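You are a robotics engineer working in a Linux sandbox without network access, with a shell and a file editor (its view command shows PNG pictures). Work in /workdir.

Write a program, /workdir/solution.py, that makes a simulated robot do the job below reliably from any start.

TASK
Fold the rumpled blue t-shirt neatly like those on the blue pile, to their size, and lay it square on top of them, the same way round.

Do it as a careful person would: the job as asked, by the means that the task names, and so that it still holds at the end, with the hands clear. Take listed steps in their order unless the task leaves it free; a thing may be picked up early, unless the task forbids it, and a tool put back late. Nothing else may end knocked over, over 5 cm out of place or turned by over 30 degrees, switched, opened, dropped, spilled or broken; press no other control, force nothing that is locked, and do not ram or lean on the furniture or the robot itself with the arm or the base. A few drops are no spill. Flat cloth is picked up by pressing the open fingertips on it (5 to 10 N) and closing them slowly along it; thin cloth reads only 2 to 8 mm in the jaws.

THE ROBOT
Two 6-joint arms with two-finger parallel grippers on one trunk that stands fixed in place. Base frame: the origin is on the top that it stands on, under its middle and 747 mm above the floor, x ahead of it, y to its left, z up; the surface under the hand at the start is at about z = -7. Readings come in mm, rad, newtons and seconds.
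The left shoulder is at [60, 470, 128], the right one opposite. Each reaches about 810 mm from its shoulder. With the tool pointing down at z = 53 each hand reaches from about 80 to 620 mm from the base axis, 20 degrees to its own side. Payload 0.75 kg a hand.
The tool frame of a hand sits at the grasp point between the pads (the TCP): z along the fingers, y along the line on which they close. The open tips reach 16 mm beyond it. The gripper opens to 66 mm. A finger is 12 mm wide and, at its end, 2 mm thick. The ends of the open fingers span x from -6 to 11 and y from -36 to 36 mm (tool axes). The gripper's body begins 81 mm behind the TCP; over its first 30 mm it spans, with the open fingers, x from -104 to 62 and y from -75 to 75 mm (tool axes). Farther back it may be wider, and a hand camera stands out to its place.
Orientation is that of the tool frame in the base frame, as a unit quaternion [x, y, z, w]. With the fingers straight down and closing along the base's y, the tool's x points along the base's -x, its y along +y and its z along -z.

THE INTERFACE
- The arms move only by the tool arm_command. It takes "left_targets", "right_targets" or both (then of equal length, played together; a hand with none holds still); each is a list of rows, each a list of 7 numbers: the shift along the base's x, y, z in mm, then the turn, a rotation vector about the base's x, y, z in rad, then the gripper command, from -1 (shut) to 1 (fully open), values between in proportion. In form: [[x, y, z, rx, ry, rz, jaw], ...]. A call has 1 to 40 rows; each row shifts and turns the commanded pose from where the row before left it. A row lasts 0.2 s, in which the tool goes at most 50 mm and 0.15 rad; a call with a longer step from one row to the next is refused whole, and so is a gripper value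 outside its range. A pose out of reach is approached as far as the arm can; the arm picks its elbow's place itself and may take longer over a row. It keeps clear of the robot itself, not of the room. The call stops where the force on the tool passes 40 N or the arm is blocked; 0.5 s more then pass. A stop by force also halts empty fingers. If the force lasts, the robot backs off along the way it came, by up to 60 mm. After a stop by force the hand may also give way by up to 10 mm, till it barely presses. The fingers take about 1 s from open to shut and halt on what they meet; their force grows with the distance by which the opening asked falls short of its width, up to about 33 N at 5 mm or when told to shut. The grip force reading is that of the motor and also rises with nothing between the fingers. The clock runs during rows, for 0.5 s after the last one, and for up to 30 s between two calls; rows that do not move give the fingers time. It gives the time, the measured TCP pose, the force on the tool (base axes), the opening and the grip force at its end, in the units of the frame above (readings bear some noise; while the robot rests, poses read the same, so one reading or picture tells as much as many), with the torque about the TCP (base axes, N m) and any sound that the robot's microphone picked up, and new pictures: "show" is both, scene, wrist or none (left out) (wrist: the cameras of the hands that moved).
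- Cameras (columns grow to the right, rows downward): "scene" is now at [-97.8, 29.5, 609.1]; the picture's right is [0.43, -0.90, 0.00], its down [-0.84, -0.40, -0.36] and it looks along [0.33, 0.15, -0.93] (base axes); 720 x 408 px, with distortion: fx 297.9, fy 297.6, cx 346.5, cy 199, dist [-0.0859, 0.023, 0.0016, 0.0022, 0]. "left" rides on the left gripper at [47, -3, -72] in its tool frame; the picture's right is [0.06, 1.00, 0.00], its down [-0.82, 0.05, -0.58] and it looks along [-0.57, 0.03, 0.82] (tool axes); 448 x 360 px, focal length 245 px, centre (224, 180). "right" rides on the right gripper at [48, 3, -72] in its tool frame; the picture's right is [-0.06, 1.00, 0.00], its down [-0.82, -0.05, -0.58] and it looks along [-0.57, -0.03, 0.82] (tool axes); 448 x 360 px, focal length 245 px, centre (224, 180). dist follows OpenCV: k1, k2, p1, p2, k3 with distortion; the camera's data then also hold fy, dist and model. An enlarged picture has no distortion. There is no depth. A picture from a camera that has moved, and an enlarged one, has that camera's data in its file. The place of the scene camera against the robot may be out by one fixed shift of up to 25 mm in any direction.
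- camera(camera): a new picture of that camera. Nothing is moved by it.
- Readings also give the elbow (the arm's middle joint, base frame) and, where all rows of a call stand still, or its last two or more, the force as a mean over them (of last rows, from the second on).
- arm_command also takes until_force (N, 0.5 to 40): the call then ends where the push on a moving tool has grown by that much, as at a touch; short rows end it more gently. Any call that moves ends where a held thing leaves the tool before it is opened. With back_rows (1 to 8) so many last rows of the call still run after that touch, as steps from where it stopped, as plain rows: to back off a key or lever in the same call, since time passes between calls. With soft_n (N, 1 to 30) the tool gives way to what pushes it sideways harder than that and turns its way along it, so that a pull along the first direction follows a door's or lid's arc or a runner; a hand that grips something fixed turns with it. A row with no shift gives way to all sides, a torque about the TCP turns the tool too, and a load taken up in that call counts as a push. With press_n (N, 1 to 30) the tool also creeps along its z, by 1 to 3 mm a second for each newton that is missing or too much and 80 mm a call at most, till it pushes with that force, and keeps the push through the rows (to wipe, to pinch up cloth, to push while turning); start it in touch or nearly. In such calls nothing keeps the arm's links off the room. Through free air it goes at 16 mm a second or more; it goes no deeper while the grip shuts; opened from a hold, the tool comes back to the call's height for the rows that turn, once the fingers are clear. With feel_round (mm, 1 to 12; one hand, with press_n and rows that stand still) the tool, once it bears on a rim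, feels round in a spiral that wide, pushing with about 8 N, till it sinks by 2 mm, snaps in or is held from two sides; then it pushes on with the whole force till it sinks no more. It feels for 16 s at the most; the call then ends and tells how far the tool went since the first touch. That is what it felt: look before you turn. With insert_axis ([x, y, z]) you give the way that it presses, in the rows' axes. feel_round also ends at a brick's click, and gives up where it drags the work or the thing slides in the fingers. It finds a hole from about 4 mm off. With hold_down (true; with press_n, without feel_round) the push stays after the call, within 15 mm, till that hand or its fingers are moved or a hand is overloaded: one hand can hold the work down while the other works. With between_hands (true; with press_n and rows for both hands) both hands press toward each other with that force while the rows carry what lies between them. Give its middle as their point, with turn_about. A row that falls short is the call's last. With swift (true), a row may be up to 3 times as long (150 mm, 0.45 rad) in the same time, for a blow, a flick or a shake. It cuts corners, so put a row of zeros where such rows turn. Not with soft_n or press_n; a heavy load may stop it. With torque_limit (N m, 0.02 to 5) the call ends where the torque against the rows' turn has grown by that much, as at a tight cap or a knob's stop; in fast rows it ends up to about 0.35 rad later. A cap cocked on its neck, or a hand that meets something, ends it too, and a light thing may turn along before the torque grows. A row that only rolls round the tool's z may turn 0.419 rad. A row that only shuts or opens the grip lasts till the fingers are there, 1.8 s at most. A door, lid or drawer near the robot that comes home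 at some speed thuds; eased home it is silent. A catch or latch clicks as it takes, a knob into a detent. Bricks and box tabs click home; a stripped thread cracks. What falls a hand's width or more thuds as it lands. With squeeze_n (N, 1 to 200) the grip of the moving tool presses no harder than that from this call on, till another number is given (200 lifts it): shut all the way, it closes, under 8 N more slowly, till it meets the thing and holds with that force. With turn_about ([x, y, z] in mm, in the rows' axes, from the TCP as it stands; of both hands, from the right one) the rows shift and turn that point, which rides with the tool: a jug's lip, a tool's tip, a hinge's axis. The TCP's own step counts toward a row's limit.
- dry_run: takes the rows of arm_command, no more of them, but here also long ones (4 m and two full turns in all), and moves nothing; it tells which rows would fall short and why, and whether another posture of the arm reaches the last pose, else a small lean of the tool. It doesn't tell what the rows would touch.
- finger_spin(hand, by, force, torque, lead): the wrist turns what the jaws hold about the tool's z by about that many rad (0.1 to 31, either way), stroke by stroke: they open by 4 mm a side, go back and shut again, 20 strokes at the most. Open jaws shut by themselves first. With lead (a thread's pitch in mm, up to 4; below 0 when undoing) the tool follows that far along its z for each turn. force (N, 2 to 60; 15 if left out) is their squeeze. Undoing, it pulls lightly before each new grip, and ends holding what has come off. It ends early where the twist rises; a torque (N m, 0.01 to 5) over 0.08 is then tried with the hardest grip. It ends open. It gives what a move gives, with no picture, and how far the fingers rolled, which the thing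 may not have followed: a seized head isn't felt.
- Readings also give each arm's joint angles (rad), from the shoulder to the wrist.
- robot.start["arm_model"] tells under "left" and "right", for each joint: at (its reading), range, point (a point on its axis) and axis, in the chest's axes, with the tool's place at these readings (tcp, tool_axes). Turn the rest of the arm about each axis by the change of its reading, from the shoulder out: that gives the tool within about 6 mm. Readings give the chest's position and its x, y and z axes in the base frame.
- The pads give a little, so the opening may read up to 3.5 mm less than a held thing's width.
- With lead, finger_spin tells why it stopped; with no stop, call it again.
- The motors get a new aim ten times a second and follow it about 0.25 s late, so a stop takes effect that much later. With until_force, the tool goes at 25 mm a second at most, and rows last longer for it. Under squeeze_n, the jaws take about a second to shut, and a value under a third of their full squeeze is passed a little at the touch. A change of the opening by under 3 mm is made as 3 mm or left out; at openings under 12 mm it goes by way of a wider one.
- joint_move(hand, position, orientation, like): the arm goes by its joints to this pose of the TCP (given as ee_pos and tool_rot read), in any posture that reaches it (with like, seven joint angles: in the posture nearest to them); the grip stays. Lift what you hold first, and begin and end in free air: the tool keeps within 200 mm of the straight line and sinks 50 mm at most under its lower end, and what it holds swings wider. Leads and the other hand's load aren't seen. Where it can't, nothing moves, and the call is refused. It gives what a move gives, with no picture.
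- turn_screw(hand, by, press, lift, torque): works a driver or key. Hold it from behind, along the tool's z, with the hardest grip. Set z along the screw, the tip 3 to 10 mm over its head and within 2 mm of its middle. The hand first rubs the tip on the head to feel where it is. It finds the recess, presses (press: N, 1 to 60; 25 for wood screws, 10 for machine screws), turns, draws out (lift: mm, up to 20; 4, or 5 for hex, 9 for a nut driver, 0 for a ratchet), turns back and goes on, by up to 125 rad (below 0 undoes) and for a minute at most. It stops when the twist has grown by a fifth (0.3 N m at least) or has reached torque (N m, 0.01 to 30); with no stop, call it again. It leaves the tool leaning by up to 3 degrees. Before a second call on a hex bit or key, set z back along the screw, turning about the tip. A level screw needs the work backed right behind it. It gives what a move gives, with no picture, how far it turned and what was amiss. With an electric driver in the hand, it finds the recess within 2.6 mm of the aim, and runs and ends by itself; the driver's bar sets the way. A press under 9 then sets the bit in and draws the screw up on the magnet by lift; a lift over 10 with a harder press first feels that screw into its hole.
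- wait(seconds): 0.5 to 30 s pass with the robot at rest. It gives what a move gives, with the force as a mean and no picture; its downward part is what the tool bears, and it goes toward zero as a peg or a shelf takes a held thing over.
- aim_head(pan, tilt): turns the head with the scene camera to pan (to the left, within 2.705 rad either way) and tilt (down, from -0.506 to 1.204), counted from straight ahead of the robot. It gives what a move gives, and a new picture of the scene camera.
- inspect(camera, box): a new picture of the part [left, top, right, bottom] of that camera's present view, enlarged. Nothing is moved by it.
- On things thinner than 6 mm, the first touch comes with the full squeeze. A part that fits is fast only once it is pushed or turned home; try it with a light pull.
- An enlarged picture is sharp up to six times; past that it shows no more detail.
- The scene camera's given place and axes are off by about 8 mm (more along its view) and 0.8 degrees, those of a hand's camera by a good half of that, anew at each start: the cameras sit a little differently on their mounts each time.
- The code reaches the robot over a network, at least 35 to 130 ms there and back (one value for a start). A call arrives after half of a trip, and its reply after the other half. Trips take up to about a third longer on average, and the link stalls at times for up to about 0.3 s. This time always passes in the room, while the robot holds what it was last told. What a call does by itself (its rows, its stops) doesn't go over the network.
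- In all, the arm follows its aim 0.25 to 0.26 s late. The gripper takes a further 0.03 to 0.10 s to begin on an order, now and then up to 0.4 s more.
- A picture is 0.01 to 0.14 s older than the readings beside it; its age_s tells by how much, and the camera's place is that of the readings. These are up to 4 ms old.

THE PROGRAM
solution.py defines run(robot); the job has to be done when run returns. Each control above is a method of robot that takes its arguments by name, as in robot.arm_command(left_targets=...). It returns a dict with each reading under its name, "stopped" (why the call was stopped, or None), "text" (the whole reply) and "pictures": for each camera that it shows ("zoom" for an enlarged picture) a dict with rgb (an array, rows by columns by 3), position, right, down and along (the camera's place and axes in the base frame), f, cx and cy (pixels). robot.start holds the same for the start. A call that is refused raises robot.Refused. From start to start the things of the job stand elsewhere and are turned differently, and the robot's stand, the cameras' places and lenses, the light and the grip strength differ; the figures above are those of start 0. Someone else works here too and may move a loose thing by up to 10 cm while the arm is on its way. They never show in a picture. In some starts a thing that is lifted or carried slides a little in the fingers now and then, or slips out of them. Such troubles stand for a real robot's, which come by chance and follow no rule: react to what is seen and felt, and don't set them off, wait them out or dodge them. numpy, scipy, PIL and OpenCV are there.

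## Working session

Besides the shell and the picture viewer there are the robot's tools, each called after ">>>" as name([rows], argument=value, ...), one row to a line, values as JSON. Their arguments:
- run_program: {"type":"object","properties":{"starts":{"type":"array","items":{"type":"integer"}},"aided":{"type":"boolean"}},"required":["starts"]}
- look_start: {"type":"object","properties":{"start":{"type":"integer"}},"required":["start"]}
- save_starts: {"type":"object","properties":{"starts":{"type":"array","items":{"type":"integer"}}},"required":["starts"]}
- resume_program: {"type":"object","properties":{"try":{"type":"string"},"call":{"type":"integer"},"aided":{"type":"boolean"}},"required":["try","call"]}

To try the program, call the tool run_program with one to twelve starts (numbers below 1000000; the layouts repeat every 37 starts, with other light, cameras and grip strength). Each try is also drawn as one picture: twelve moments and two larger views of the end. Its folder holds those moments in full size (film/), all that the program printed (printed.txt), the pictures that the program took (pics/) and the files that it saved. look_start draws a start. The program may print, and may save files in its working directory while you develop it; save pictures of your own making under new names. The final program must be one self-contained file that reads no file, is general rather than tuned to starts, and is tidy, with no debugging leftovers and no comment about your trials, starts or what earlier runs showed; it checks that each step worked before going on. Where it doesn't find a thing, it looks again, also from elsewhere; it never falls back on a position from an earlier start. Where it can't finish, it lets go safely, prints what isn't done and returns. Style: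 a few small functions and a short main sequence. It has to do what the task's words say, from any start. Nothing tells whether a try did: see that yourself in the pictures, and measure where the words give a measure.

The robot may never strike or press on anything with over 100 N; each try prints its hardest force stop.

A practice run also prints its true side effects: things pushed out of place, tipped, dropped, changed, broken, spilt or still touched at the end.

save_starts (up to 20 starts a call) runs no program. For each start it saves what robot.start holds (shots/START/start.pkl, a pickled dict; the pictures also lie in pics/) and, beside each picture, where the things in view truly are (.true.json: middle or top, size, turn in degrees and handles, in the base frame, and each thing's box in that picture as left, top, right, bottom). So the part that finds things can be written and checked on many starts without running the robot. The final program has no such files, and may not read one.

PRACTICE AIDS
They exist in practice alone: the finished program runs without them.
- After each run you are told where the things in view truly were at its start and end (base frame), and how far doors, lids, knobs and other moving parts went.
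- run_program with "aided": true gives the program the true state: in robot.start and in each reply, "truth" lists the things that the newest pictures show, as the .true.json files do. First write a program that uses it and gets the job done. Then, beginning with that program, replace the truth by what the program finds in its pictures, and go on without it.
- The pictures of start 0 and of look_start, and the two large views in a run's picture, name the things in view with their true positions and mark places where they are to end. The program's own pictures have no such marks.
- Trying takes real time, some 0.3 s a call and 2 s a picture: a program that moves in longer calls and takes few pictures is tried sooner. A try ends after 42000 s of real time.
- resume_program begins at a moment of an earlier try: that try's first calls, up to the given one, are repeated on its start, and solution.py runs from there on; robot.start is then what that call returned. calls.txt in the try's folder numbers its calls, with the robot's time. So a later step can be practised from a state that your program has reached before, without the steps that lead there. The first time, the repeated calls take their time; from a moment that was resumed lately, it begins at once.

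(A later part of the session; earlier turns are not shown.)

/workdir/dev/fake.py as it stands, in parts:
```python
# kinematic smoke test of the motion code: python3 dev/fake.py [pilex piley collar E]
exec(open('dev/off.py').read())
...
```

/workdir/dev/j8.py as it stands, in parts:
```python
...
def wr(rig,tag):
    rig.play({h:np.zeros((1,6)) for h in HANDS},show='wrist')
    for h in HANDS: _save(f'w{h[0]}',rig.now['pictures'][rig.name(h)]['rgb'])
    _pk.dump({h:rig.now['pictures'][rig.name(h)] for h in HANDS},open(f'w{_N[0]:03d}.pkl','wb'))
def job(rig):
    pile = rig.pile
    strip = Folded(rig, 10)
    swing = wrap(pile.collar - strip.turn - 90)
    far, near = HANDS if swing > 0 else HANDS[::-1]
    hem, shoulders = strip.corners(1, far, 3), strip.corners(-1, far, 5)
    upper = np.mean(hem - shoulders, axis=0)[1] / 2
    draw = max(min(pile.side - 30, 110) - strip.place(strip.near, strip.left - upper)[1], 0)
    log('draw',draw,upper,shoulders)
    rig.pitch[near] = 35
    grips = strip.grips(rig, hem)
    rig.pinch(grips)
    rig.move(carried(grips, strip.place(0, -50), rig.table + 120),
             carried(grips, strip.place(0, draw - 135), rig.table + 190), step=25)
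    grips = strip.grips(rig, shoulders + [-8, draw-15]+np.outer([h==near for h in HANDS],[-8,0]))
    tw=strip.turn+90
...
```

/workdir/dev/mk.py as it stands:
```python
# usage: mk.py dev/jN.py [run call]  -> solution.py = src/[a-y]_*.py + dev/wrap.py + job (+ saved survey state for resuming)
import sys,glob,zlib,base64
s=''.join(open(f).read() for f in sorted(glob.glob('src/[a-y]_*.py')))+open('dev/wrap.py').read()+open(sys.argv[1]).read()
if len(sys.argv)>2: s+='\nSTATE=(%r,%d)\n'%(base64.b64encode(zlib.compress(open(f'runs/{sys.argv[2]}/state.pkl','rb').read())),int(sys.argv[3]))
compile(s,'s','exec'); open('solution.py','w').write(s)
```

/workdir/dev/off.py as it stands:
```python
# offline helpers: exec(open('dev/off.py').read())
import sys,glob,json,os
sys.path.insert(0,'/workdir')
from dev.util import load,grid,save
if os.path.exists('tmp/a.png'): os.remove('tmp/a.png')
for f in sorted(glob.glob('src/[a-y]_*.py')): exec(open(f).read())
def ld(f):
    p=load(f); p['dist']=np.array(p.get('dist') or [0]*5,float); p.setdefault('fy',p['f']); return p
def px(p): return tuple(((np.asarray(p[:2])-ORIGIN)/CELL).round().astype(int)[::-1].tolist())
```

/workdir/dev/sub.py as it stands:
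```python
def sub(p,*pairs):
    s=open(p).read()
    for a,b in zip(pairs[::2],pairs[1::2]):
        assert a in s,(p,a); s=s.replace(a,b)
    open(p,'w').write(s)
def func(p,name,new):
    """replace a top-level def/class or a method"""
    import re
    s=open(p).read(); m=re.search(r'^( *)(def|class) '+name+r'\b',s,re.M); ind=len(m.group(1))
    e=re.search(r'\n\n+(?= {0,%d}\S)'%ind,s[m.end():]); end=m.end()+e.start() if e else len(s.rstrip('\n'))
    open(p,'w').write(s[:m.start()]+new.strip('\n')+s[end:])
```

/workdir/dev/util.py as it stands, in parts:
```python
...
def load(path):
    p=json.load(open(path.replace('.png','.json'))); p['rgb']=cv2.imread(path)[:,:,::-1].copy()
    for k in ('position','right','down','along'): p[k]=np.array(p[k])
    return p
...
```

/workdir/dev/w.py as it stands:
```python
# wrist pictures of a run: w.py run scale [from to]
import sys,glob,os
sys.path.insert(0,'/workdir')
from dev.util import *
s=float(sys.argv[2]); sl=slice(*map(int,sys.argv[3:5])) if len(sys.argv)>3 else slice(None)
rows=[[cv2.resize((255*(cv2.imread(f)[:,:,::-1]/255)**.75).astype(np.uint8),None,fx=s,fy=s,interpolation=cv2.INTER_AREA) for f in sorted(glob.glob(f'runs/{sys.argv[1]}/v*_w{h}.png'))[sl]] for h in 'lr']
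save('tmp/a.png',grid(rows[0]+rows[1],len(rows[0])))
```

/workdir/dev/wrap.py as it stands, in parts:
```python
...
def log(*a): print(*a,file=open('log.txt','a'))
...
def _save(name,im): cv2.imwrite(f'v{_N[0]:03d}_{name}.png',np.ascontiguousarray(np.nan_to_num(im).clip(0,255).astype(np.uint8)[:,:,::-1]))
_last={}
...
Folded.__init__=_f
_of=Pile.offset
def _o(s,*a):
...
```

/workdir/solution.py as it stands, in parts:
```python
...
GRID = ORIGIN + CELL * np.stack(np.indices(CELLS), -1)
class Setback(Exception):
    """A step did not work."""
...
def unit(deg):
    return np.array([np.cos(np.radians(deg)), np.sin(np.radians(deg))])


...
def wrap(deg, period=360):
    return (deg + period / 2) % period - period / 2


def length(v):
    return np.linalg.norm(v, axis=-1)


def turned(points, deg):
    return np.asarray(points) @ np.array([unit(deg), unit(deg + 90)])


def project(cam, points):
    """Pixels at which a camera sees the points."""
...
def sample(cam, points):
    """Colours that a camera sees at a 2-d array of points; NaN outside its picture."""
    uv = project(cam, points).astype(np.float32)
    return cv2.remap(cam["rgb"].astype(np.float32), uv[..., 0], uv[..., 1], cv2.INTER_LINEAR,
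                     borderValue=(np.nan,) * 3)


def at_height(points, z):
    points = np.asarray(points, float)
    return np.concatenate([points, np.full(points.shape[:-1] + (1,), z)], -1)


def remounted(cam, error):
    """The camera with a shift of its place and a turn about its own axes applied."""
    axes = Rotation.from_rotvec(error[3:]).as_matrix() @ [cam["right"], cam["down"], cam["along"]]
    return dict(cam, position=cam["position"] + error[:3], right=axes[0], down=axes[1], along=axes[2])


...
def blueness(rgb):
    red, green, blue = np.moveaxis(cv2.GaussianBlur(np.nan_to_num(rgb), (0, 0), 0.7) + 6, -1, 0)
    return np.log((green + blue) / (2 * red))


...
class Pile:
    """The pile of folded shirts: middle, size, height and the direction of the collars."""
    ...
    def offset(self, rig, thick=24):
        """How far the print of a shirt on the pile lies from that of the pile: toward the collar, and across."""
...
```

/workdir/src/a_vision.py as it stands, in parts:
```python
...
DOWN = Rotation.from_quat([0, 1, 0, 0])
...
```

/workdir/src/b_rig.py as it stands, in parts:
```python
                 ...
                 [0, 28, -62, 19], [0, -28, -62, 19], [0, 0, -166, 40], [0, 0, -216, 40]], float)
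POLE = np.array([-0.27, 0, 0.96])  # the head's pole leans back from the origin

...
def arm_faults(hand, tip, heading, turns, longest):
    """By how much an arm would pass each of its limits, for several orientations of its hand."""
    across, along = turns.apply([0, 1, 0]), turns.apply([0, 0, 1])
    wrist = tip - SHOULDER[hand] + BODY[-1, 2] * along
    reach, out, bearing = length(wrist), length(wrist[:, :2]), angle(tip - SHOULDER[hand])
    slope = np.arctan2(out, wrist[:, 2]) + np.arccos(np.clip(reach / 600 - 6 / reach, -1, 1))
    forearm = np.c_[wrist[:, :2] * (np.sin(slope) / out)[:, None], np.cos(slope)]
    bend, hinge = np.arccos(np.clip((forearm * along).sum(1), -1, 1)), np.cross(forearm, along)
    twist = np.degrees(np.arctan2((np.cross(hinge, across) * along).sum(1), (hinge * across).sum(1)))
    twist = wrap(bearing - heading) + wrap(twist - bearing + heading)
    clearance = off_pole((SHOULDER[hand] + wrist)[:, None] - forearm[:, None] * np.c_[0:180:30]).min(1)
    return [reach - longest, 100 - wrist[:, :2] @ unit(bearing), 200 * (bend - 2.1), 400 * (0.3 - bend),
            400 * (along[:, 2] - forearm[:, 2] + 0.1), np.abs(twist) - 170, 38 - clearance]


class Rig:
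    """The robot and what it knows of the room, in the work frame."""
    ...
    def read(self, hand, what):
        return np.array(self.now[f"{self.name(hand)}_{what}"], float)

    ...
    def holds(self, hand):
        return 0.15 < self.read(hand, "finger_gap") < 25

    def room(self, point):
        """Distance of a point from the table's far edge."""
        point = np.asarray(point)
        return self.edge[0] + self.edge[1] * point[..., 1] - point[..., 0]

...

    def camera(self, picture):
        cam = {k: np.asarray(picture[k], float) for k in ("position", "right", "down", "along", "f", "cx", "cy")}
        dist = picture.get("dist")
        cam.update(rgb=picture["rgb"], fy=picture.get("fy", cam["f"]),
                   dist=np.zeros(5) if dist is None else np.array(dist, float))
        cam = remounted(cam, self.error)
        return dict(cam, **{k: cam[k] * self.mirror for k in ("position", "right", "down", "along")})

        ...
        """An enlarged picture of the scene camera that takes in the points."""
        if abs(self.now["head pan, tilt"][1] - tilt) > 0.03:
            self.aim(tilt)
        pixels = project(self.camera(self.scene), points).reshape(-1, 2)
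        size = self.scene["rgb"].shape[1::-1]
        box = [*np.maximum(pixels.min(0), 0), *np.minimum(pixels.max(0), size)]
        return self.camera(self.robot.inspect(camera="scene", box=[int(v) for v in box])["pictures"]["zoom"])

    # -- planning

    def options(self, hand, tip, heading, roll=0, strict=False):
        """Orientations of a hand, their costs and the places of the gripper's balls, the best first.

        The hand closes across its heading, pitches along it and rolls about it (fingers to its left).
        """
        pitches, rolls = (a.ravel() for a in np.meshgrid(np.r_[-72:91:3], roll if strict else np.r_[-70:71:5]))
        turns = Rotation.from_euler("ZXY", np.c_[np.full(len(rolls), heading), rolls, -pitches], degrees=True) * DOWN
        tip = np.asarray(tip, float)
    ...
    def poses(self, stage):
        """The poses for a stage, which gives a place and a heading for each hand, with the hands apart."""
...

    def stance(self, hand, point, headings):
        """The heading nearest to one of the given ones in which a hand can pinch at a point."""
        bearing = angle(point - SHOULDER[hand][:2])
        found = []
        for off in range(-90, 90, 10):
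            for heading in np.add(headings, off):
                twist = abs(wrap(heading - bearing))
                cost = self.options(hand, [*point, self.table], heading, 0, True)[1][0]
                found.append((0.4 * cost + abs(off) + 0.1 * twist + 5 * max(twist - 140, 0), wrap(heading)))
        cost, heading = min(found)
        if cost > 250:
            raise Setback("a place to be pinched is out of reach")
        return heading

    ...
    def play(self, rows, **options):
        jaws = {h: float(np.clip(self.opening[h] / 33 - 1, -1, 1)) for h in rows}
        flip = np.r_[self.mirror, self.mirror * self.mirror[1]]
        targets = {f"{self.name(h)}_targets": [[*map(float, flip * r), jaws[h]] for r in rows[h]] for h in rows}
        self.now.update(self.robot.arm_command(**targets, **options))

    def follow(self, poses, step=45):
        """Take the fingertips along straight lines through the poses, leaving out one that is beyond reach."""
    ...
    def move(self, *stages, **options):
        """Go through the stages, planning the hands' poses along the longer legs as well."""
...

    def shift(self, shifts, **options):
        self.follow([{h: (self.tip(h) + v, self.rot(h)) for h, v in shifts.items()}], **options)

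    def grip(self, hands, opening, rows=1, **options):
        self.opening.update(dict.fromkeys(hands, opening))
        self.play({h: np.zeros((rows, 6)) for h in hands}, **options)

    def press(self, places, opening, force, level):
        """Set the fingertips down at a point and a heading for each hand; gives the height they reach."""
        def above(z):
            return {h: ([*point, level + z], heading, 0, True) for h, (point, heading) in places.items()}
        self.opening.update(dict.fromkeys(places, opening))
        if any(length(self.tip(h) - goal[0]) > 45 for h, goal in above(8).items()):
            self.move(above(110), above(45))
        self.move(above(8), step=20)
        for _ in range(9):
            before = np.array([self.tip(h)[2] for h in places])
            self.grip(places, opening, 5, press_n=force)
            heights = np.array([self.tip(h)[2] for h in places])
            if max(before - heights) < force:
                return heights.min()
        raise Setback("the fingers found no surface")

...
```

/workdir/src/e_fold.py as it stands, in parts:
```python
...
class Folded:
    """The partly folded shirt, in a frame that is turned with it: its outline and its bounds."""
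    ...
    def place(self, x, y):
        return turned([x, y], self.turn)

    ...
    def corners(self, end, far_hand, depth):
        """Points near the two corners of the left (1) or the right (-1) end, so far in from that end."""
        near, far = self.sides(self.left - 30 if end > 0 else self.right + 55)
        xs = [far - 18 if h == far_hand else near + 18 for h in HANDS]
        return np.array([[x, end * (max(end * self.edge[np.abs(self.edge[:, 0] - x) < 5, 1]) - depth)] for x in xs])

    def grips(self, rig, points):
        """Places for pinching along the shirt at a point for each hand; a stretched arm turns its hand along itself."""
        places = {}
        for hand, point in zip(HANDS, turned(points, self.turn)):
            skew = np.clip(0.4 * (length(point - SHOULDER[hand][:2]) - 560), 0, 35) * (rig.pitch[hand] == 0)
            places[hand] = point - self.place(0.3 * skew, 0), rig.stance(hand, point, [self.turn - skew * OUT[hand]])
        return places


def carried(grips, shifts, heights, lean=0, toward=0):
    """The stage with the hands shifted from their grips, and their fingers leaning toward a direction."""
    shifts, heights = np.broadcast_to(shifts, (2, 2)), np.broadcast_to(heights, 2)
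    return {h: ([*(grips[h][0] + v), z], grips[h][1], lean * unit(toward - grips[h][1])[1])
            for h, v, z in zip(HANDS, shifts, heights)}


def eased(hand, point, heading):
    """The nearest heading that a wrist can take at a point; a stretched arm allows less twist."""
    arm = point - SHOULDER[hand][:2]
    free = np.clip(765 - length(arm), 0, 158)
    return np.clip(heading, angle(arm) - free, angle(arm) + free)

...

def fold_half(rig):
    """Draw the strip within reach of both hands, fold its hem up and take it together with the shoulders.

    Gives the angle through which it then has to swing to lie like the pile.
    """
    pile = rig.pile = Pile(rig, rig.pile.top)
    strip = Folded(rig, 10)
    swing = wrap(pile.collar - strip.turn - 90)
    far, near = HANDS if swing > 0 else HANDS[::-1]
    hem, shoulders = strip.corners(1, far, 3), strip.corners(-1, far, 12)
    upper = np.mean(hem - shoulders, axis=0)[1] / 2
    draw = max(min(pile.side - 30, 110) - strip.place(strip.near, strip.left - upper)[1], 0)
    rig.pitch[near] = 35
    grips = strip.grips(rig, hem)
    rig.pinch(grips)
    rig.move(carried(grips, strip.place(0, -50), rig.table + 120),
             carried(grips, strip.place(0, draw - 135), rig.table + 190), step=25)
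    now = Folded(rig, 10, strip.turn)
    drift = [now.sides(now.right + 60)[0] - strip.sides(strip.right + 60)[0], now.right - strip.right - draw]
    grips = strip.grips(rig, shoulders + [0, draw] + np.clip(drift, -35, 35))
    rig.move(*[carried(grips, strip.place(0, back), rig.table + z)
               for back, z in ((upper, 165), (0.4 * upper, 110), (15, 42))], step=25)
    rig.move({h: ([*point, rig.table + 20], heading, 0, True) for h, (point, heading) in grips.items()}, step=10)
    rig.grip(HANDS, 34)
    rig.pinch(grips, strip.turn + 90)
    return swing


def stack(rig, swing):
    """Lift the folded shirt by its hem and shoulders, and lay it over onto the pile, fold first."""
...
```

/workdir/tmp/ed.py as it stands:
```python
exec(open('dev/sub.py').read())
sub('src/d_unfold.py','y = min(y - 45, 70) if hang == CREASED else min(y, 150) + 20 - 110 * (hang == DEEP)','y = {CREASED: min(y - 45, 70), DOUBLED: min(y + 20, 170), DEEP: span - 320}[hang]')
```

```bash
cd /workdir && cat > /tmp/e.py <<'EOF'
exec(open('dev/sub.py').read())
sub('src/b_rig.py','''    def camera(self, picture):
''','''    def camera(self, picture, error=None):
''','''        cam = remounted(cam, self.error)
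''','''        cam = remounted(cam, self.error if error is None else error)
''','''    # -- planning
''','''    def hand_view(self, hand):
        """A picture of a hand's camera, without the part that the fingers fill."""
        name = self.name(hand)
        cam = self.camera(self.robot.camera(camera=name)["pictures"][name], np.zeros(6))
        return dict(cam, rgb=cam["rgb"][:int(project(cam, self.tip(hand))[1]) - 8])

    # -- planning
''','''    def press(self, places, opening, force, level):
        """Set the fingertips down at a point and a heading for each hand; gives the height they reach."""
        def above(z):
            return {h: ([*point, level + z], heading, 0, True) for h, (point, heading) in places.items()}
''','''    def press(self, places, opening, force, level, roll=0):
        """Set the fingertips down at a point and a heading for each hand; gives the height they reach."""
        def above(z):
            return {h: ([*point, level + z], heading, roll, True) for h, (point, heading) in places.items()}
''','''5, press_n=force)''','''5, press_n=force, insert_axis=[0, 0, -1])''')
func('src/b_rig.py','pinch','''
    def pinch(self, places, level=None):
        """Pinch up the cloth, trying again more widely with a hand that comes up empty."""
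        empty = places
        for opening in (40, 54, 66):
            height = self.press(empty, opening, 8, self.table if level is None else level)
            if level is None:
                self.table = (self.table + np.clip(height - 1, -15, 8)) / 2
            self.grip(empty, 0)
            empty = {h: place for h, place in places.items() if not self.holds(h)}
            if not empty:
                return self.shift(dict.fromkeys(places, [0, 0, 35]))
        raise Setback("the fingers did not catch the cloth")

    def scoop(self, places):
        """Take all layers of an edge: the hands lean, and their lower fingers slide in along the table."""
        ways = {h: 25 * unit(heading + 90) for h, (_, heading) in places.items()}
        self.press({h: (point - ways[h], heading) for h, (point, heading) in places.items()}, 48, 5, self.table + 10, SCOOP)
        self.play({h: [np.r_[(places[h][0] - self.tip(h)[:2] + 0.2 * way) / 8, 0, 0, 0, 0]] * 8 for h, way in ways.items()},
                  press_n=4, insert_axis=[0, 0, -1])
        wr(self,'')
        self.opening.update(dict.fromkeys(places, 0))
        self.play({h: [np.r_[0, 0, -2, 0, 0, 0]] * 3 + [np.zeros(6)] * 4 for h in places})
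''')
sub('src/b_rig.py','POLE = np','SCOOP = 28  # how far a hand leans to get one finger under an edge\nPOLE = np')
sub('src/e_fold.py','''            places[hand] = point - self.place(0.3 * skew, 0), rig''','''            places[hand] = point, rig''','''        return places
''','''        return places

    def sighted(self, rig, hand, guess, spread):
        """How far the outline has shifted, as a hand's camera sees it past the hem in its fingers."""
        cam, tip = rig.hand_view(hand), rig.tip(hand)
        view, eye = sample(cam, at_height(GRID, rig.table + 2)), cam["position"]
        passing = eye[:2] + (GRID - eye[:2]) * (eye[2] - tip[2]) / (eye[2] - rig.table)
        free = ndimage.binary_erosion(np.isfinite(view[..., 0]), iterations=2) & (length(GRID - tip[:2]) < 130)
        free &= ((passing - tip[:2]) @ unit(self.turn + 90) < -18) & (rig.room(GRID) > 10)
        cloth = blueness(view) > np.percentile(blueness(view)[free], 30) + 0.5
        seen = turned(GRID[free & cloth & ndimage.binary_dilation(free & ~cloth)], -self.turn)
        shifts = guess + np.mgrid[-1:1:41j, -1:1:41j].reshape(2, -1).T * spread
        off = cKDTree(self.edge).query(seen - shifts[:, None])[0]
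        return shifts[np.argmax(np.exp(-(off / 3) ** 2).sum(1) - 5 * (length(shifts - guess) / spread) ** 2)]
''')
func('src/e_fold.py','fold_half','''
def fold_half(rig):
    """Draw the strip within reach of both hands, fold its hem up and take it together with the shoulders.

    Gives the angle through which it then has to swing to lie like the pile.
    """
    pile = rig.pile = Pile(rig, rig.pile.top)
    strip = Folded(rig, 10)
    swing = wrap(pile.collar - strip.turn - 90)
    far, near = HANDS if swing > 0 else HANDS[::-1]
    hem, shoulders = strip.corners(1, far, 3), strip.corners(-1, far, 28)
    upper = np.mean(hem - shoulders, axis=0)[1] / 2
    draw = max(min(pile.side + 30, 150) - strip.place(strip.near, strip.left - upper)[1], 0)
    rig.pitch[near] = 35
    grips = strip.grips(rig, hem)
    rig.pinch(grips)
    rig.move(carried(grips, strip.place(0, -50), rig.table + 120),
             carried(grips, strip.place(0, draw - 120), rig.table + 190), step=25)
    grips = strip.grips(rig, shoulders + [0, draw])
    rig.move(*[carried(grips, strip.place(-10, back), rig.table + z)
               for back, z in ((upper, 165), (0.5 * upper, 115), (35, 45))], step=25)
    shifts = {near: strip.sighted(rig, near, [0, draw], 45)}
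    shifts[far] = strip.sighted(rig, far, shifts[near], 20)
    grips = strip.grips(rig, shoulders + [shifts[h] for h in HANDS])
    rig.move({h: ([*point, rig.table + 28], heading, SCOOP, True) for h, (point, heading) in grips.items()}, step=12)
    rig.grip(HANDS, 40)
    rig.scoop(grips)
    return swing
''')
sub('dev/wrap.py','_of=Pile.offset','''def wr(rig,tag=''):
    for h in HANDS: _save(f'w{h[0]}',rig.robot.camera(camera=rig.name(h))['pictures'][rig.name(h)]['rgb'])
_hv=Rig.hand_view
def _h(s,h): _last['cam']=_hv(s,h); return _last['cam']
Rig.hand_view=_h
_si=Folded.sighted
def _s(s,rig,h,g,*a):
    r=_si(s,rig,h,g,*a); log('SIGHT',h[0],(r-g).round()); (x,y),hh,n=rig.tip(h)[:2],100,260
    t=np.linspace(hh,-hh,n); im=np.nan_to_num(sample(_last['cam'],at_height(np.stack(np.meshgrid(x+t,y+t,indexing='ij'),-1),rig.table+2))); im=np.ascontiguousarray(im.astype(np.uint8))
    cv2.polylines(im,[np.int32((hh-(turned(s.edge+r,s.turn)-[x,y]))[:,::-1]*n/2/hh)],True,(255,0,0),1); _save(f'w{h[0]}',im); return r
Folded.sighted=_s
_of=Pile.offset''')
open('dev/j8.py','w').write('''STEPS=8
def job(rig):
    swing=fold_half(rig); wr(rig)
    rig.shift(dict.fromkeys(HANDS,[0,10,80]),step=15); wr(rig)
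    if [t for t in rig.now['truth'] if 'own_corners' in t][0]['neck'][2]<30: return
    log('== stack'); stack(rig,swing)
    rig.pile.offset(rig)
''')
EOF
python3 /tmp/e.py; python3 dev/mk.py dev/j8.py 039_start58 82 && grep -c "sighted" solution.py
cat > /tmp/t.py <<'EOF'
exec(open('dev/off.py').read())
import pickle
for d in ('runs/040_start58','runs/041_start58'):
    st=pickle.load(open(d+'/state.pkl','rb')); rig=Rig.__new__(Rig); rig.__dict__.update(st)
    m=np.load(sorted(glob.glob(d+'/m*.npz'))[0])['mask']; shirt_view=lambda *a:(None,m); S=Folded(rig,10)
    P=pickle.load(open(sorted(glob.glob(d+'/w*.pkl'))[0],'rb'))
    class Rb:
        def camera(s,camera): return {'pictures':P}
    rig.robot=Rb(); rig.tip=lambda h:np.array({L:[375,-77,61],R:[235,-90,52]}[h])
    for h in HANDS:
        c=rig.hand_view(h); b=blueness(c['rgb'].astype(np.float32)); print(h,c['rgb'].shape,np.percentile(b,[5,20,50,80,95]).round(2),S.sighted(rig,h,[0,231],45))
EOF
python3 /tmp/t.py
```

```text
5
left (133, 448, 3) [-0.46 -0.43  0.14  0.61  0.66] [  0. 231.]
right (123, 448, 3) [-0.49 -0.46  0.33  0.46  0.54] [-29.25 217.5 ]
left (142, 448, 3) [-0.45 -0.42 -0.09  0.61  0.66] [  0. 231.]
right (142, 448, 3) [-0.48 -0.45  0.3   0.44  0.52] [-27.   215.25]
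```

```bash
cd /workdir && cat > /tmp/e.py <<'EOF'
exec(open('dev/sub.py').read())
sub('src/e_fold.py','np.percentile(blueness(view)[free], 30) + 0.5','np.percentile(blueness(np.float32(cam["rgb"])), [5, 85]).mean()')
EOF
python3 /tmp/e.py; python3 /tmp/t.py; python3 dev/mk.py dev/j8.py 039_start58 82 && grep -c "5, 85" solution.py
```

```text
left (133, 448, 3) [-0.46 -0.43  0.14  0.61  0.66] [  0. 231.]
right (123, 448, 3) [-0.49 -0.46  0.33  0.46  0.54] [-29.25 217.5 ]
left (142, 448, 3) [-0.45 -0.42 -0.09  0.61  0.66] [  0. 231.]
right (142, 448, 3) [-0.48 -0.45  0.3   0.44  0.52] [-27.   215.25]
1
```

>>> resume_program(try="039_start58", call=82, aided=true)

```text
start 58: the program ran to its end; ended at 206 s after 16 calls; force stops 0; side effects: shop shirt is still touched; picture: runs/042_start58/film.png
truly, at the start (base frame, mm): rumpled blue t-shirt middle [279.0, -72.0, 22.0], its own corners (two of the hem, then the upper outer ends) [[260.0, -68.0, -2.0], [304.0, -118.0, -2.0], [333.0, -150.0, 2.0], [200.0, -12.0, -3.0]], the middle of its top edge [301.0, -184.0, -2.0], 24% lying open; folded blue t-shirt middle [237.0, 298.0, 49.0], turned 93.0 degrees; folded blue t-shirt middle [224.0, 298.0, 27.0], turned 94.0 degrees; folded blue t-shirt middle [233.0, 295.0, 7.0], turned 91.0 degrees
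truly, at the end (base frame, mm): rumpled blue t-shirt middle [288.0, 52.0, 10.0], its own corners (two of the hem, then the upper outer ends) [[252.0, -39.0, 4.0], [342.0, -7.0, 47.0], [237.0, 28.0, 6.0], [326.0, 5.0, 7.0]], the middle of its top edge [288.0, -62.0, -2.0], 28% lying open; folded blue t-shirt middle [233.0, 295.0, 7.0], turned 91.0 degrees; folded blue t-shirt middle [237.0, 298.0, 49.0], turned 93.0 degrees; folded blue t-shirt middle [224.0, 298.0, 27.0], turned 94.0 degrees
```

```bash
cd /workdir && cut -c1-230 runs/042_start58/log.txt | sed -n '3,29p'; python3 dev/w.py 042_start58 1
```

```text
pinch.press.move #87 t188.1 r11  |l [377,98,2] h4 t0 F[2,-2,4] g40.3 |r [235,83,3] h5 t36 F[0,3,4] g40.0  T[[260,76,16],[342,99,5],[274,-236,8],[358,-247,18],[328,-325,-2]]
pinch.press.grip #88 t189.7 r28  |l [378,96,0] h4 t1 F[1,-2,12] g40.0 |r [237,84,1] h5 t37 F[-1,4,12] g40.3  T[[263,78,16],[344,98,5],[274,-236,8],[358,-247,18],[328,-325,-2]]
fold_half.pinch.grip #89 t191.2 r43  |l [378,94,0] h5 t1 F[0,-2,11] g2.9 |r [239,83,2] h5 t37 F[0,-5,11] g2.9  T[[261,90,21],[352,105,10],[270,-223,8],[353,-231,17],[324,-312,-2]]
fold_half.pinch.shift #90 t192.0 r53  |l [371,103,6] h5 t2 F[-1,2,-5] g2.9 |r [237,77,5] h5 t36 F[-1,-4,-4] g2.9  T[[257,85,20],[344,112,8],[270,-222,8],[353,-230,17],[324,-312,-2]]
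fold_half.move #91 t195.9 r86  |l [374,230,200] h4 t1 F[9,-7,2] g2.9 |r [227,223,200] h3 t56 F[-3,-17,-3] g2.9  T[[255,210,202],[346,236,209],[237,31,8],[320,20,18],[288,-61,-2]]
fold_half.move #92 t199.5 r115  |l [372,12,45] h-11 t0 F[-10,16,-2] g2.9 |r [228,-8,36] h5 t35 F[1,12,-2] g2.9  T[[264,-15,28],[348,24,53],[237,29,6],[321,15,14],[288,-61,-2]]
SIGHT r [-34.   7.]
SIGHT l [20. -8.]
fold_half.move #95 t201.4 r135  |l [372,-11,39] h-13 t26 F[-1,-2,3] g2.9 |r [220,-25,32] h5 t31 F[2,10,-3] g2.9  T[[254,-33,22],[343,-2,45],[237,28,6],[325,5,5],[288,-62,-2]]
fold_half.grip #96 t203.8 r155  |l [371,-13,39] h-13 t26 F[4,-11,2] g40.0 |r [218,-25,33] h5 t31 F[0,10,-4] g40.0  T[[254,-31,25],[341,-12,46],[237,28,6],[326,5,7],[288,-62,-2]]
scoop.press.move #97 t205.2 r166  |l [373,-13,44] h-13 t28 F[-7,16,-2] g47.9 |r [218,-32,49] h5 t35 F[2,10,-3] g47.9  T[[252,-39,4],[342,-7,47],[237,28,6],[326,5,7],[288,-62,-2]]
SHORT 97 7 ['the arm would meet the other arm; short by 6.0']
scoop.press.move #98 t206.0 r173  |l [373,-13,44] h-13 t28 F[-6,17,-2] g47.9 |r [216,-35,47] h5 t32 F[1,10,-3] g47.9  T[[252,-39,4],[342,-7,47],[237,28,6],[326,5,7],[288,-62,-2]]
SHORT 98 7 ['the arm would meet the other arm; short by 7.0']
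FAILED an arm did not get to its place
```

View /workdir/tmp/a.png

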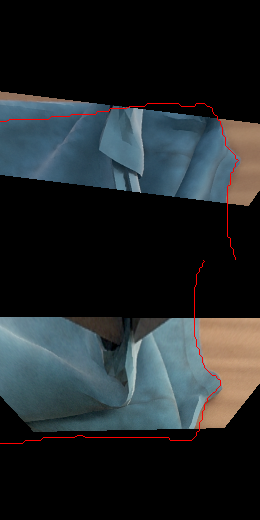

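```bash
cd /workdir && cat > /tmp/t.py <<'EOF'
exec(open('dev/off.py').read())
class F: start={}
rig=Rig(F()); rig.pitch[R]=35
for z in (20,45,120):
    r=rig.poses({L:([372,-40,z],-13,28,True),R:([218,-60,z],5,28,True)})
    print({h:(q*DOWN.inv()).as_euler('ZXY',degrees=True).round() for h,(p,q) in r.items()})
for p in (15,25,35,45,55):
    t=Rotation.from_euler("ZXY",[[5,28,-p]],degrees=True)*DOWN; print(p,np.round(arm_faults(R,np.array([218,-60,20.]),5,t,583)).ravel())
EOF
python3 /tmp/t.py; python3 - <<'EOF'
import pickle,glob
s=pickle.load(open(sorted(glob.glob('/workdir/shots/*/start.pkl'))[0],'rb')); 
for j in s['arm_model']['right']['joints'] if 'joints' in s['arm_model']['right'] else [s['arm_model']['right']]: print(j)
EOF
```

```text
{'left': array([-13.,  28., -39.]), 'right': array([  5.,  28., -24.])}
{'left': array([-13.,  28., -42.]), 'right': array([  5.,  28., -27.])}
{'left': array([-13.,  28., -48.]), 'right': array([  5.,  28., -39.])}
15 [-247. -227. -369.   17.  -23.  -92. -180.]
25 [-257. -217. -358.   -5.   12.  -38. -152.]
35 [-260. -210. -319.  -82.   58.  -13. -122.]
45 [-256. -208. -275. -169.  112.   -2.  -91.]
55 [-246. -209. -233. -255.  172.    4.  -61.]
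{'at': [0.00209, -0.06807, 0.0, 1.73206, -0.00192, 1.48981, -0.00367], 'range': [[-3.05433, 3.05433], [-1.81514, 1.22173], [0.0, 0.0], [0.03491, 3.10669], [-3.05433, 3.05433], [-1.8326, 2.19911], [-3.05433, 3.05433]], 'point': [[60.0, -470.0, -48.0], [60.0, -470.0, 0.0], [60.0, -470.0, 0.0], [99.0, -469.9, 303.4], [298.2, -469.5, 284.8], [397.7, -469.3, 275.5], [396.4, -469.5, 170.7]], 'axis': [[0.0, 0.0, 1.0], [-0.0021, 1.0, 0.0], [0.0, 0.0, 0.0], [-0.0021, 1.0, 0.0], [0.9957, 0.0021, -0.0931], [-0.0023, 1.0, -0.0018], [-0.0122, -0.0019, -0.9999]], 'slides': [False, False, False, False, False, False, False], 'tcp': [395.4, -469.7, 75.7], 'tool_axes': [[-0.9999, -0.0051, 0.0114], [-0.0051, 1.0, -0.0018], [-0.0114, -0.0019, -0.9999]]}
```

```bash
cd /workdir && python3 -c "
import cv2,glob
f=sorted(glob.glob('runs/042_start58/film/*'))[-1]; im=cv2.imread(f); print(im.shape); b=cv2.imread('runs/042_start58/film.png'); print(b.shape); h=b.shape[0]; cv2.imwrite('tmp/a.png',cv2.resize(b[int(h*.58):],None,fx=.7,fy=.7,interpolation=cv2.INTER_AREA))"
```

```text
(400, 640, 3)
(1000, 1280, 3)
```

View /workdir/tmp/a.png

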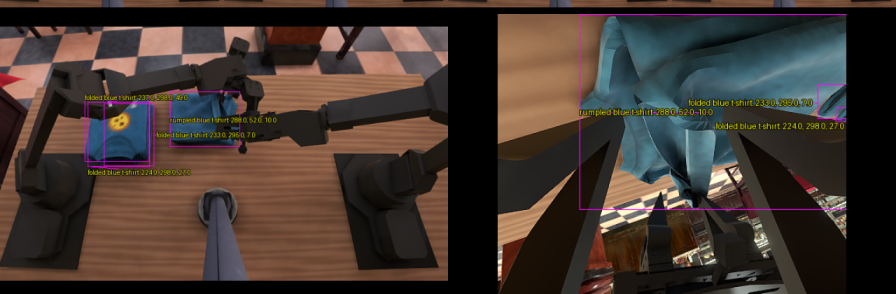

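```bash
cd /workdir && cat > /tmp/e.py <<'EOF'
exec(open('dev/sub.py').read())
sub('src/b_rig.py','400 * (along[:, 2] - forearm[:, 2] + 0.1)','400 * (along[:, 2] - forearm[:, 2] + 0.34 - 0.8 * bend)',
'''goal[0]) > 45 for h''','''goal[0]) > 60 for h''',
'''    def shift(self''','''    def settle(self, stage):
        """Go to a stage, and make up for what the soft joints fall short by."""
        poses = self.poses(stage)
        for _ in range(3):
            self.follow([poses], 15)
            if all(length((self.tip(h) - place)[:2]) < 6 for h, (place, _) in poses.items()):
                break

    def shift(self''',
'''        self.move(above(8), step=20)
''','''        self.settle(above(8))
''')
func('src/b_rig.py','scoop','''
    def scoop(self, places):
        """Take all layers of an edge: the hands lean, and their lower fingers slide in along the table."""
        ways = {h: unit(heading + 90) for h, (_, heading) in places.items()}
        self.press({h: (point - 25 * ways[h], heading) for h, (point, heading) in places.items()},
                   48, 5, self.table + 12, SCOOP)
        for _ in range(4):
            left = {h: max((places[h][0] - self.tip(h)[:2]) @ way, 0) for h, way in ways.items()}
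            if max(left.values()) > 4:
                self.play({h: [np.r_[left[h] / 6 * way, 0, 0, 0, 0]] * 6 for h, way in ways.items()},
                          press_n=4, insert_axis=[0, 0, -1])
        wr(self,'')
        self.opening.update(dict.fromkeys(places, 0))
        self.play({h: [np.r_[0, 0, -2, 0, 0, 0]] * 3 + [np.zeros(6)] * 4 for h in places})
''')
sub('src/e_fold.py','''    rig.move({h: ([*point, rig.table + 28], heading, SCOOP, True) for h, (point, heading) in grips.items()}, step=12)
''','''    rig.settle({h: ([*point, rig.table + 28], heading, SCOOP, True) for h, (point, heading) in grips.items()})
''','shifts[near], 20)','shifts[near], 30)')
EOF
python3 /tmp/e.py; python3 /tmp/t.py | head -3; python3 dev/mk.py dev/j8.py 039_start58 82 && grep -c "settle" solution.py
```

```text
{'left': array([-13.,  28., -39.]), 'right': array([  5.,  28., -66.])}
{'left': array([-13.,  28., -39.]), 'right': array([  5.,  28., -66.])}
{'left': array([-13.,  28., -48.]), 'right': array([  5.,  28., -75.])}
3
```

```bash
cd /workdir && cat > /tmp/t.py <<'EOF'
exec(open('dev/off.py').read())
class F: start={}
rig=Rig(F())
for pl,pr in (([372,-40],[218,-55]),([335,-40],[180,-50]),([335,-100],[180,-110])):
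 for roll in (20,28):
  for hl in (-13,-30,-45):
    t=[]
    for hr,sg in ((5,1),(160,-1)):
        rig.pitch[R]=35*(sg>0); st={L:([*pl,10],hl,roll,True),R:([*pr,10],hr,sg*roll,True)}
        r=rig.poses(st); c=[]
        for h,(p,q) in r.items():
            o=rig.options(h,*st[h]); i=np.argmin((o[0]*q.inv()).magnitude()); c.append((round(-(q*DOWN.inv()).as_euler('ZXY',degrees=True)[2]),round(o[1][i])))
        t.append(f'R{hr} {c}')
    print(pl,roll,hl,t)
EOF
python3 /tmp/t.py
```

```text
[372, -40] 20 -13 ['R5 [(30, 22), (54, 9)]', 'R160 [(30, 22), (-24, 14)]']
[372, -40] 20 -30 ['R5 [(21, 11), (45, 2)]', 'R160 [(21, 11), (-15, 6)]']
[372, -40] 20 -45 ['R5 [(12, 4), (36, 0)]', 'R160 [(12, 4), (-15, 6)]']
[372, -40] 28 -13 ['R5 [(36, 132), (63, 437)]', 'R160 [(33, 356), (-27, 85)]']
[372, -40] 28 -30 ['R5 [(42, 44), (45, 2)]', 'R160 [(24, 14), (-21, 11)]']
[372, -40] 28 -45 ['R5 [(15, 6), (42, 1)]', 'R160 [(15, 6), (-18, 8)]']
[335, -40] 20 -13 ['R5 [(27, 18), (51, 6)]', 'R160 [(24, 82), (-12, 35)]']
[335, -40] 20 -30 ['R5 [(15, 6), (39, 0)]', 'R160 [(15, 6), (-9, 2)]']
[335, -40] 20 -45 ['R5 [(9, 2), (36, 0)]', 'R160 [(9, 2), (-12, 35)]']
[335, -40] 28 -13 ['R5 [(33, 56), (60, 286)]', 'R160 [(33, 56), (-12, 4)]']
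[335, -40] 28 -30 ['R5 [(21, 11), (51, 74)]', 'R160 [(21, 11), (-12, 4)]']
[335, -40] 28 -45 ['R5 [(12, 4), (42, 1)]', 'R160 [(12, 4), (-12, 4)]']
[335, -100] 20 -13 ['R5 [(57, 181), (54, 9)]', 'R160 [(36, 1015), (-30, 22)]']
[335, -100] 20 -30 ['R5 [(36, 32), (51, 6)]', 'R160 [(33, 42), (-30, 22)]']
[335, -100] 20 -45 ['R5 [(24, 14), (36, 0)]', 'R160 [(24, 14), (-21, 11)]']
[335, -100] 28 -13 ['R5 [(57, 239), (63, 472)]', 'R160 [(57, 239), (30, 22)]']
[335, -100] 28 -30 ['R5 [(42, 44), (51, 331)]', 'R160 [(39, 38), (-42, 368)]']
[335, -100] 28 -45 ['R5 [(27, 21), (36, 32)]', 'R160 [(27, 21), (-27, 18)]']
```

```bash
cd /workdir && cat > /tmp/t.py <<'EOF'
exec(open('dev/off.py').read())
class F: start={}
rig=Rig(F())
for pl,pr,hl,hr,near in (([372,-40],[218,-55],-13,5,R),([335,-40],[180,-50],-5,0,R),([335,-100],[180,-110],-28,0,R),([305,-60],[150,-70],-10,0,R),([190,-50],[345,-50],0,0,L),([190,-90],[345,-90],0,0,L)):
    rig.pitch={L:0,R:0}; rig.pitch[near]=35; t=[]
    for sc in HANDS:
        st={L:([*pl,20],hl),R:([*pr,20],hr)}; st[sc]+=(25,True)
        r=rig.poses(st); c=[]
        for h,(p,q) in r.items():
            o=rig.options(h,*st[h]); i=np.argmin((o[0]*q.inv()).magnitude()); e=(q*DOWN.inv()).as_euler('ZXY',degrees=True); c.append(f'r{e[1]:.0f} p{-e[2]:.0f} c{o[1][i]:.0f}')
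        t.append(c)
    print(pl,t)
EOF
python3 /tmp/t.py
```

```text
[372, -40] [['r25 p36 c32', 'r-20 p48 c34'], ['r-5 p6 c3', 'r25 p36 c0']]
[335, -40] [['r25 p42 c44', 'r-20 p39 c30'], ['r0 p3 c0', 'r25 p36 c0']]
[335, -100] [['r25 p54 c73', 'r15 p60 c32'], ['r-5 p18 c10', 'r25 p36 c0']]
[305, -60] [['r25 p36 c303', 'r-25 p27 c48'], ['r-0 p6 c1', 'r25 p36 c0']]
[190, -50] [['r25 p45 c68', 'r0 p-0 c0'], ['r0 p36 c0', 'r25 p-0 c0']]
[190, -90] [['r25 p57 c917', 'r0 p-0 c0'], ['r0 p36 c0', 'r25 p-0 c0']]
```

```bash
cd /workdir && cat > /tmp/e.py <<'EOF'
exec(open('dev/sub.py').read())
sub('src/b_rig.py','SCOOP = 28','SCOOP = 21','48, 5, self.table + 12','52, 5, self.table + 12',
'def stance(self, hand, point, headings):','def stance(self, hand, point, headings, roll=0, upright=0.4):',
'heading, 0, True)[1][0]','heading, roll, True)[1][0]','(0.4 * cost + abs(off)','(upright * cost + abs(off)')
func('src/e_fold.py','grips','''
    def grips(self, rig, points, roll=0):
        """Places for pinching along the shirt at a point for each hand."""
        return {h: (p, rig.stance(h, p, [self.turn], roll, 1.2)) for h, p in zip(HANDS, turned(points, self.turn))}
''')
sub('src/e_fold.py','shoulders + [0, draw])','shoulders + [0, draw], SCOOP)','for h in HANDS])\n    rig.settle','for h in HANDS], SCOOP)\n    rig.settle')
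sub('dev/fake.py',"M=[]\n","M=[]\nFolded.sighted=lambda s,rig,h,g,sp:np.array(g)+([-15,0] if sp>40 else 0)\nwr=lambda *a:0\n")
EOF
python3 /tmp/e.py; for a in "237 298 180 470" "135 229 0 600" "176 163 186 420" "114 224 186 362"; do echo "## $a"; python3 dev/fake.py $a | sed -n '/fold_half/,/^stack/p' | tail -9; done; python3 dev/mk.py dev/j8.py 039_start58 82 && grep -c "upright" solution.py
```

```text
## 237 298 180 470
   l [356, 37, 123] h-0 r0 p-0 c0 | r [198, 37, 123] h-0 r0 p36 c0
   l [356, 130, 158] h-0 r0 p-0 c0 | r [198, 130, 158] h-0 r20 p36 c30
   l [356, 222, 193] h-0 r0 p-0 c0 | r [198, 222, 193] h0 r55 p33 c227
   l [346, 149, 168] h-30 r0 p-0 c0 | r [188, 149, 168] h-0 r30 p36 c68
   l [346, 52, 118] h-30 r0 p-0 c0 | r [188, 52, 118] h-0 r0 p36 c0
   l [346, -10, 48] h-30 r0 p-0 c0 | r [188, -10, 48] h-0 r0 p36 c0
   l [341, -44, 31] h-20 r21 p27 c18 | r [183, -44, 31] h-0 r21 p51 c6
   l [332, -68, 23] h-20 r21 p33 c27 | r [183, -70, 23] h-0 r21 p60 c16
stack
## 135 229 0 600
   l [198, 37, 123] h20 r0 p36 c0 | r [356, 37, 123] h10 r5 p15 c8
   l [198, 130, 158] h20 r0 p36 c0 | r [356, 130, 158] h10 r25 p33 c74
   l [198, 222, 193] h20 r0 p36 c0 | r [356, 222, 193] h10 r65 p42 c361
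   l [188, 149, 168] h-0 r0 p36 c0 | r [346, 149, 168] h-0 r35 p36 c124
   l [188, 52, 118] h-0 r0 p36 c0 | r [346, 52, 118] h-0 r10 p15 c13
   l [188, -10, 48] h-0 r0 p36 c0 | r [346, -10, 48] h-0 r0 p-0 c0
   l [183, -44, 31] h-0 r21 p36 c0 | r [341, -44, 31] h-0 r21 p-0 c0
   l [183, -70, 23] h-0 r21 p48 c300 | r [341, -70, 23] h-0 r21 p-0 c0
stack
## 176 163 186 420
   l [356, -21, 123] h0 r-5 p12 c5 | r [198, -21, 123] h30 r0 p36 c0
   l [356, 72, 158] h-0 r0 p-0 c0 | r [198, 72, 158] h30 r0 p36 c0
   l [356, 164, 193] h-0 r0 p-0 c0 | r [198, 164, 193] h30 r5 p54 c11
   l [346, 92, 168] h-50 r0 p-0 c0 | r [188, 92, 168] h0 r10 p36 c8
   l [346, -4, 118] h-50 r0 p6 c1 | r [188, -4, 118] h-0 r0 p36 c0
   l [346, -66, 48] h-50 r0 p12 c4 | r [188, -66, 48] h-0 r0 p36 c0
   l [341, -100, 31] h-50 r21 p24 c14 | r [183, -100, 31] h-0 r21 p36 c0
   l [322, -117, 23] h-50 r21 p27 c18 | r [183, -126, 23] h-0 r21 p36 c0
stack
## 114 224 186 362
   l [328, 37, 123] h-0 r0 p-0 c0 | r [170, 37, 123] h20 r0 p36 c0
   l [328, 130, 158] h-0 r0 p-0 c0 | r [170, 130, 158] h20 r5 p42 c3
   l [328, 222, 193] h-0 r0 p-0 c0 | r [170, 222, 193] h20 r45 p36 c152
   l [318, 149, 168] h-30 r0 p-0 c0 | r [160, 149, 168] h-0 r30 p36 c68
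   l [318, 52, 118] h-30 r0 p-0 c0 | r [160, 52, 118] h-0 r0 p36 c0
   l [318, -10, 48] h-30 r0 p-0 c0 | r [160, -10, 48] h-0 r0 p33 c0
   l [313, -44, 31] h-20 r21 p21 c60 | r [155, -44, 31] h-0 r21 p45 c7
   l [304, -68, 23] h-20 r21 p30 c22 | r [155, -70, 23] h-0 r21 p57 c150
stack
2
```

>>> resume_program(try="039_start58", call=82, aided=true)

```text
start 58: the program ran to its end; ended at 246 s after 43 calls; force stops 0; side effects: shop shirt is still touched; picture: runs/043_start58/film.png
truly, at the start (base frame, mm): rumpled blue t-shirt middle [279.0, -72.0, 22.0], its own corners (two of the hem, then the upper outer ends) [[260.0, -68.0, -2.0], [304.0, -118.0, -2.0], [333.0, -150.0, 2.0], [200.0, -12.0, -3.0]], the middle of its top edge [301.0, -184.0, -2.0], 24% lying open; folded blue t-shirt middle [237.0, 298.0, 49.0], turned 93.0 degrees; folded blue t-shirt middle [224.0, 298.0, 27.0], turned 94.0 degrees; folded blue t-shirt middle [233.0, 295.0, 7.0], turned 91.0 degrees
truly, at the end (base frame, mm): rumpled blue t-shirt middle [216.0, 316.0, 79.0], its own corners (two of the hem, then the upper outer ends) [[138.0, 313.0, 60.0], [99.0, 364.0, 79.0], [209.0, 259.0, 79.0], [158.0, 329.0, 73.0]], the middle of its top edge [167.0, 296.0, 106.0], 22% lying open; folded blue t-shirt middle [237.0, 298.0, 49.0], turned 93.0 degrees; folded blue t-shirt middle [224.0, 298.0, 27.0], turned 94.0 degrees; folded blue t-shirt middle [233.0, 295.0, 7.0], turned 91.0 degrees
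```

```bash
cd /workdir && cut -c1-230 runs/043_start58/log.txt | sed -n '8,49p' | sed 's/fold_half.//; s/ r[0-9]*  / /'; python3 dev/w.py 043_start58 0.7; cp tmp/a.png tmp/b.png; python3 dev/end.py 400 -2,-1 '043_*'
```

```text
move #92 t199.7 |l [371,13,46] h-15 t0 F[-11,14,-2] g2.9 |r [227,-8,32] h5 t35 F[1,12,-3] g3.2  T[[262,-19,28],[343,24,53],[239,30,6],[323,18,14],[290,-60,-2]]
SIGHT r [-31.   9.]
SIGHT l [20. -9.]
settle #95 t201.8 |l [373,-33,24] h-17 t33 F[-10,20,-1] g2.9 |r [217,-37,28] h4 t52 F[2,9,-5] g3.2  T[[252,-45,25],[344,-22,28],[238,18,6],[329,0,4],[289,-72,-2]]
settle #96 t202.7 |l [375,-32,25] h-16 t34 F[-12,21,-1] g2.9 |r [213,-37,28] h5 t52 F[5,4,-4] g3.2  T[[248,-44,26],[346,-22,29],[238,18,6],[329,0,5],[289,-72,-2]]
grip #97 t205.2 |l [371,-34,23] h-16 t34 F[5,-14,2] g40.0 |r [207,-35,28] h5 t52 F[1,2,-4] g40.3  T[[248,-52,3],[342,-37,34],[238,18,7],[329,0,8],[288,-73,-2]]
scoop.press.settle #98 t206.3 |l [382,-49,25] h-14 t41 F[1,-6,4] g51.8 |r [213,-55,29] h5 t62 F[1,2,3] g52.2  T[[248,-52,3],[350,-44,33],[238,18,7],[329,-1,7],[288,-73,-2]]
scoop.press.settle #99 t207.4 |l [371,-54,16] h-15 t41 F[2,-7,4] g51.8 |r [213,-61,18] h5 t63 F[1,1,3] g52.2  T[[248,-52,3],[354,-52,25],[238,18,7],[329,-1,7],[288,-73,-2]]
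scoop.press.grip #100 t209.1 |l [370,-55,11] h-15 t42 F[-1,-2,8] g51.1 |r [212,-62,9] h5 t63 F[-5,-6,14] g52.6  T[[248,-52,3],[354,-53,23],[238,18,7],[329,-1,7],[288,-73,-2]]
scoop.press.grip #101 t210.7 |l [370,-55,11] h-15 t42 F[-1,-3,8] g51.1 |r [212,-62,9] h5 t63 F[-2,-3,7] g52.6  T[[248,-52,3],[354,-53,23],[238,18,7],[329,-1,7],[288,-73,-2]]
scoop #102 t213.1 |l [370,-42,11] h-16 t42 F[3,-24,7] g52.6 |r [210,-37,9] h5 t63 F[0,-6,4] g51.8  T[[247,-49,3],[354,-48,26],[238,19,7],[329,1,7],[288,-69,-1]]
scoop #103 t214.9 |l [371,-31,11] h-17 t42 F[2,-22,8] g52.6 |r [211,-37,9] h5 t63 F[0,-9,6] g52.2  T[[248,-48,3],[355,-43,31],[239,20,7],[330,3,8],[290,-65,1]]
scoop #106 t217.3 |l [382,-18,5] h-16 t41 F[3,-8,6] g6.5 |r [210,-36,3] h5 t63 F[1,-8,6] g4.7  T[[255,-36,22],[359,-21,39],[243,29,7],[333,10,9],[299,-33,5]]
shift #109 t219.5 |l [378,-4,54] h-17 t41 F[-1,3,-5] g6.1 |r [209,-28,65] h5 t62 F[1,0,-6] g4.3  T[[255,-18,79],[356,-8,88],[239,23,17],[329,24,43],[297,-21,60]]
== stack
stack.move #112 t226.4 |l [355,359,297] h74 t2 F[10,-4,7] g6.1 |r [365,200,277] h70 t71 F[-7,-14,-4] g4.3  T[[307,267,289],[351,358,339],[370,261,237],[321,324,291],[369,287,298]]
stack.move #113 t228.1 |l [353,384,249] h73 t0 F[10,-4,4] g6.1 |r [374,217,255] h68 t76 F[2,2,4] g4.3  T[[290,311,238],[349,385,291],[371,272,205],[321,345,244],[369,308,263]]
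stack.move #114 t229.5 |l [357,390,220] h72 t1 F[6,-4,5] g6.1 |r [377,221,219] h68 t77 F[-1,2,2] g4.3  T[[292,321,208],[353,391,262],[374,280,173],[325,350,215],[373,314,229]]
OFFSET None
stack.move #116 t233.0 |l [210,384,128] h73 t0 F[6,-3,2] g6.1 |r [237,210,123] h93 t48 F[-5,-11,0] g4.3  T[[141,318,69],[206,385,170],[220,264,91],[187,338,119],[226,307,134]]
OFFSET None
stack.move #118 t234.8 |l [184,382,91] h72 t0 F[6,-4,4] g6.1 |r [204,209,90] h94 t42 F[-3,-11,0] g4.0  T[[139,315,60],[179,383,133],[211,261,75],[164,333,85],[198,304,105]]
stack.move #119 t236.1 |l [170,377,76] h72 t6 F[3,0,4] g6.1 |r [190,210,74] h94 t39 F[-4,-17,-1] g4.3  T[[138,314,60],[167,374,118],[210,259,75],[158,328,71],[184,300,97]]
OFFSET None
stack.release.grip #121 t238.2 |l [170,378,75] h73 t7 F[0,-1,3] g25.9 |r [190,210,72] h93 t39 F[3,9,1] g26.3  T[[138,313,60],[161,376,117],[210,259,80],[159,328,73],[187,304,105]]
stack.release.move #122 t239.4 |l [156,379,72] h73 t12 F[1,3,-1] g25.6 |r [165,210,69] h94 t37 F[2,8,1] g26.3  T[[138,313,60],[148,371,114],[209,260,80],[158,328,72],[182,305,104]]
stack.release.move #123 t241.1 |l [156,373,164] h73 t2 F[-1,-2,-6] g25.9 |r [164,185,137] h94 t37 F[4,19,2] g26.3  T[[138,313,60],[99,364,79],[209,259,79],[158,329,73],[167,296,106]]
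stack.park.move #124 t246.2 |l [298,475,240] h-45 t2 F[-6,-1,-8] g25.9 |r [301,-479,269] h46 t3 F[-5,1,-7] g26.3  T[[138,313,60],[99,364,79],[209,259,79],[158,329,73],[167,296,106]]
OFFSET [ 19. -19.]
```

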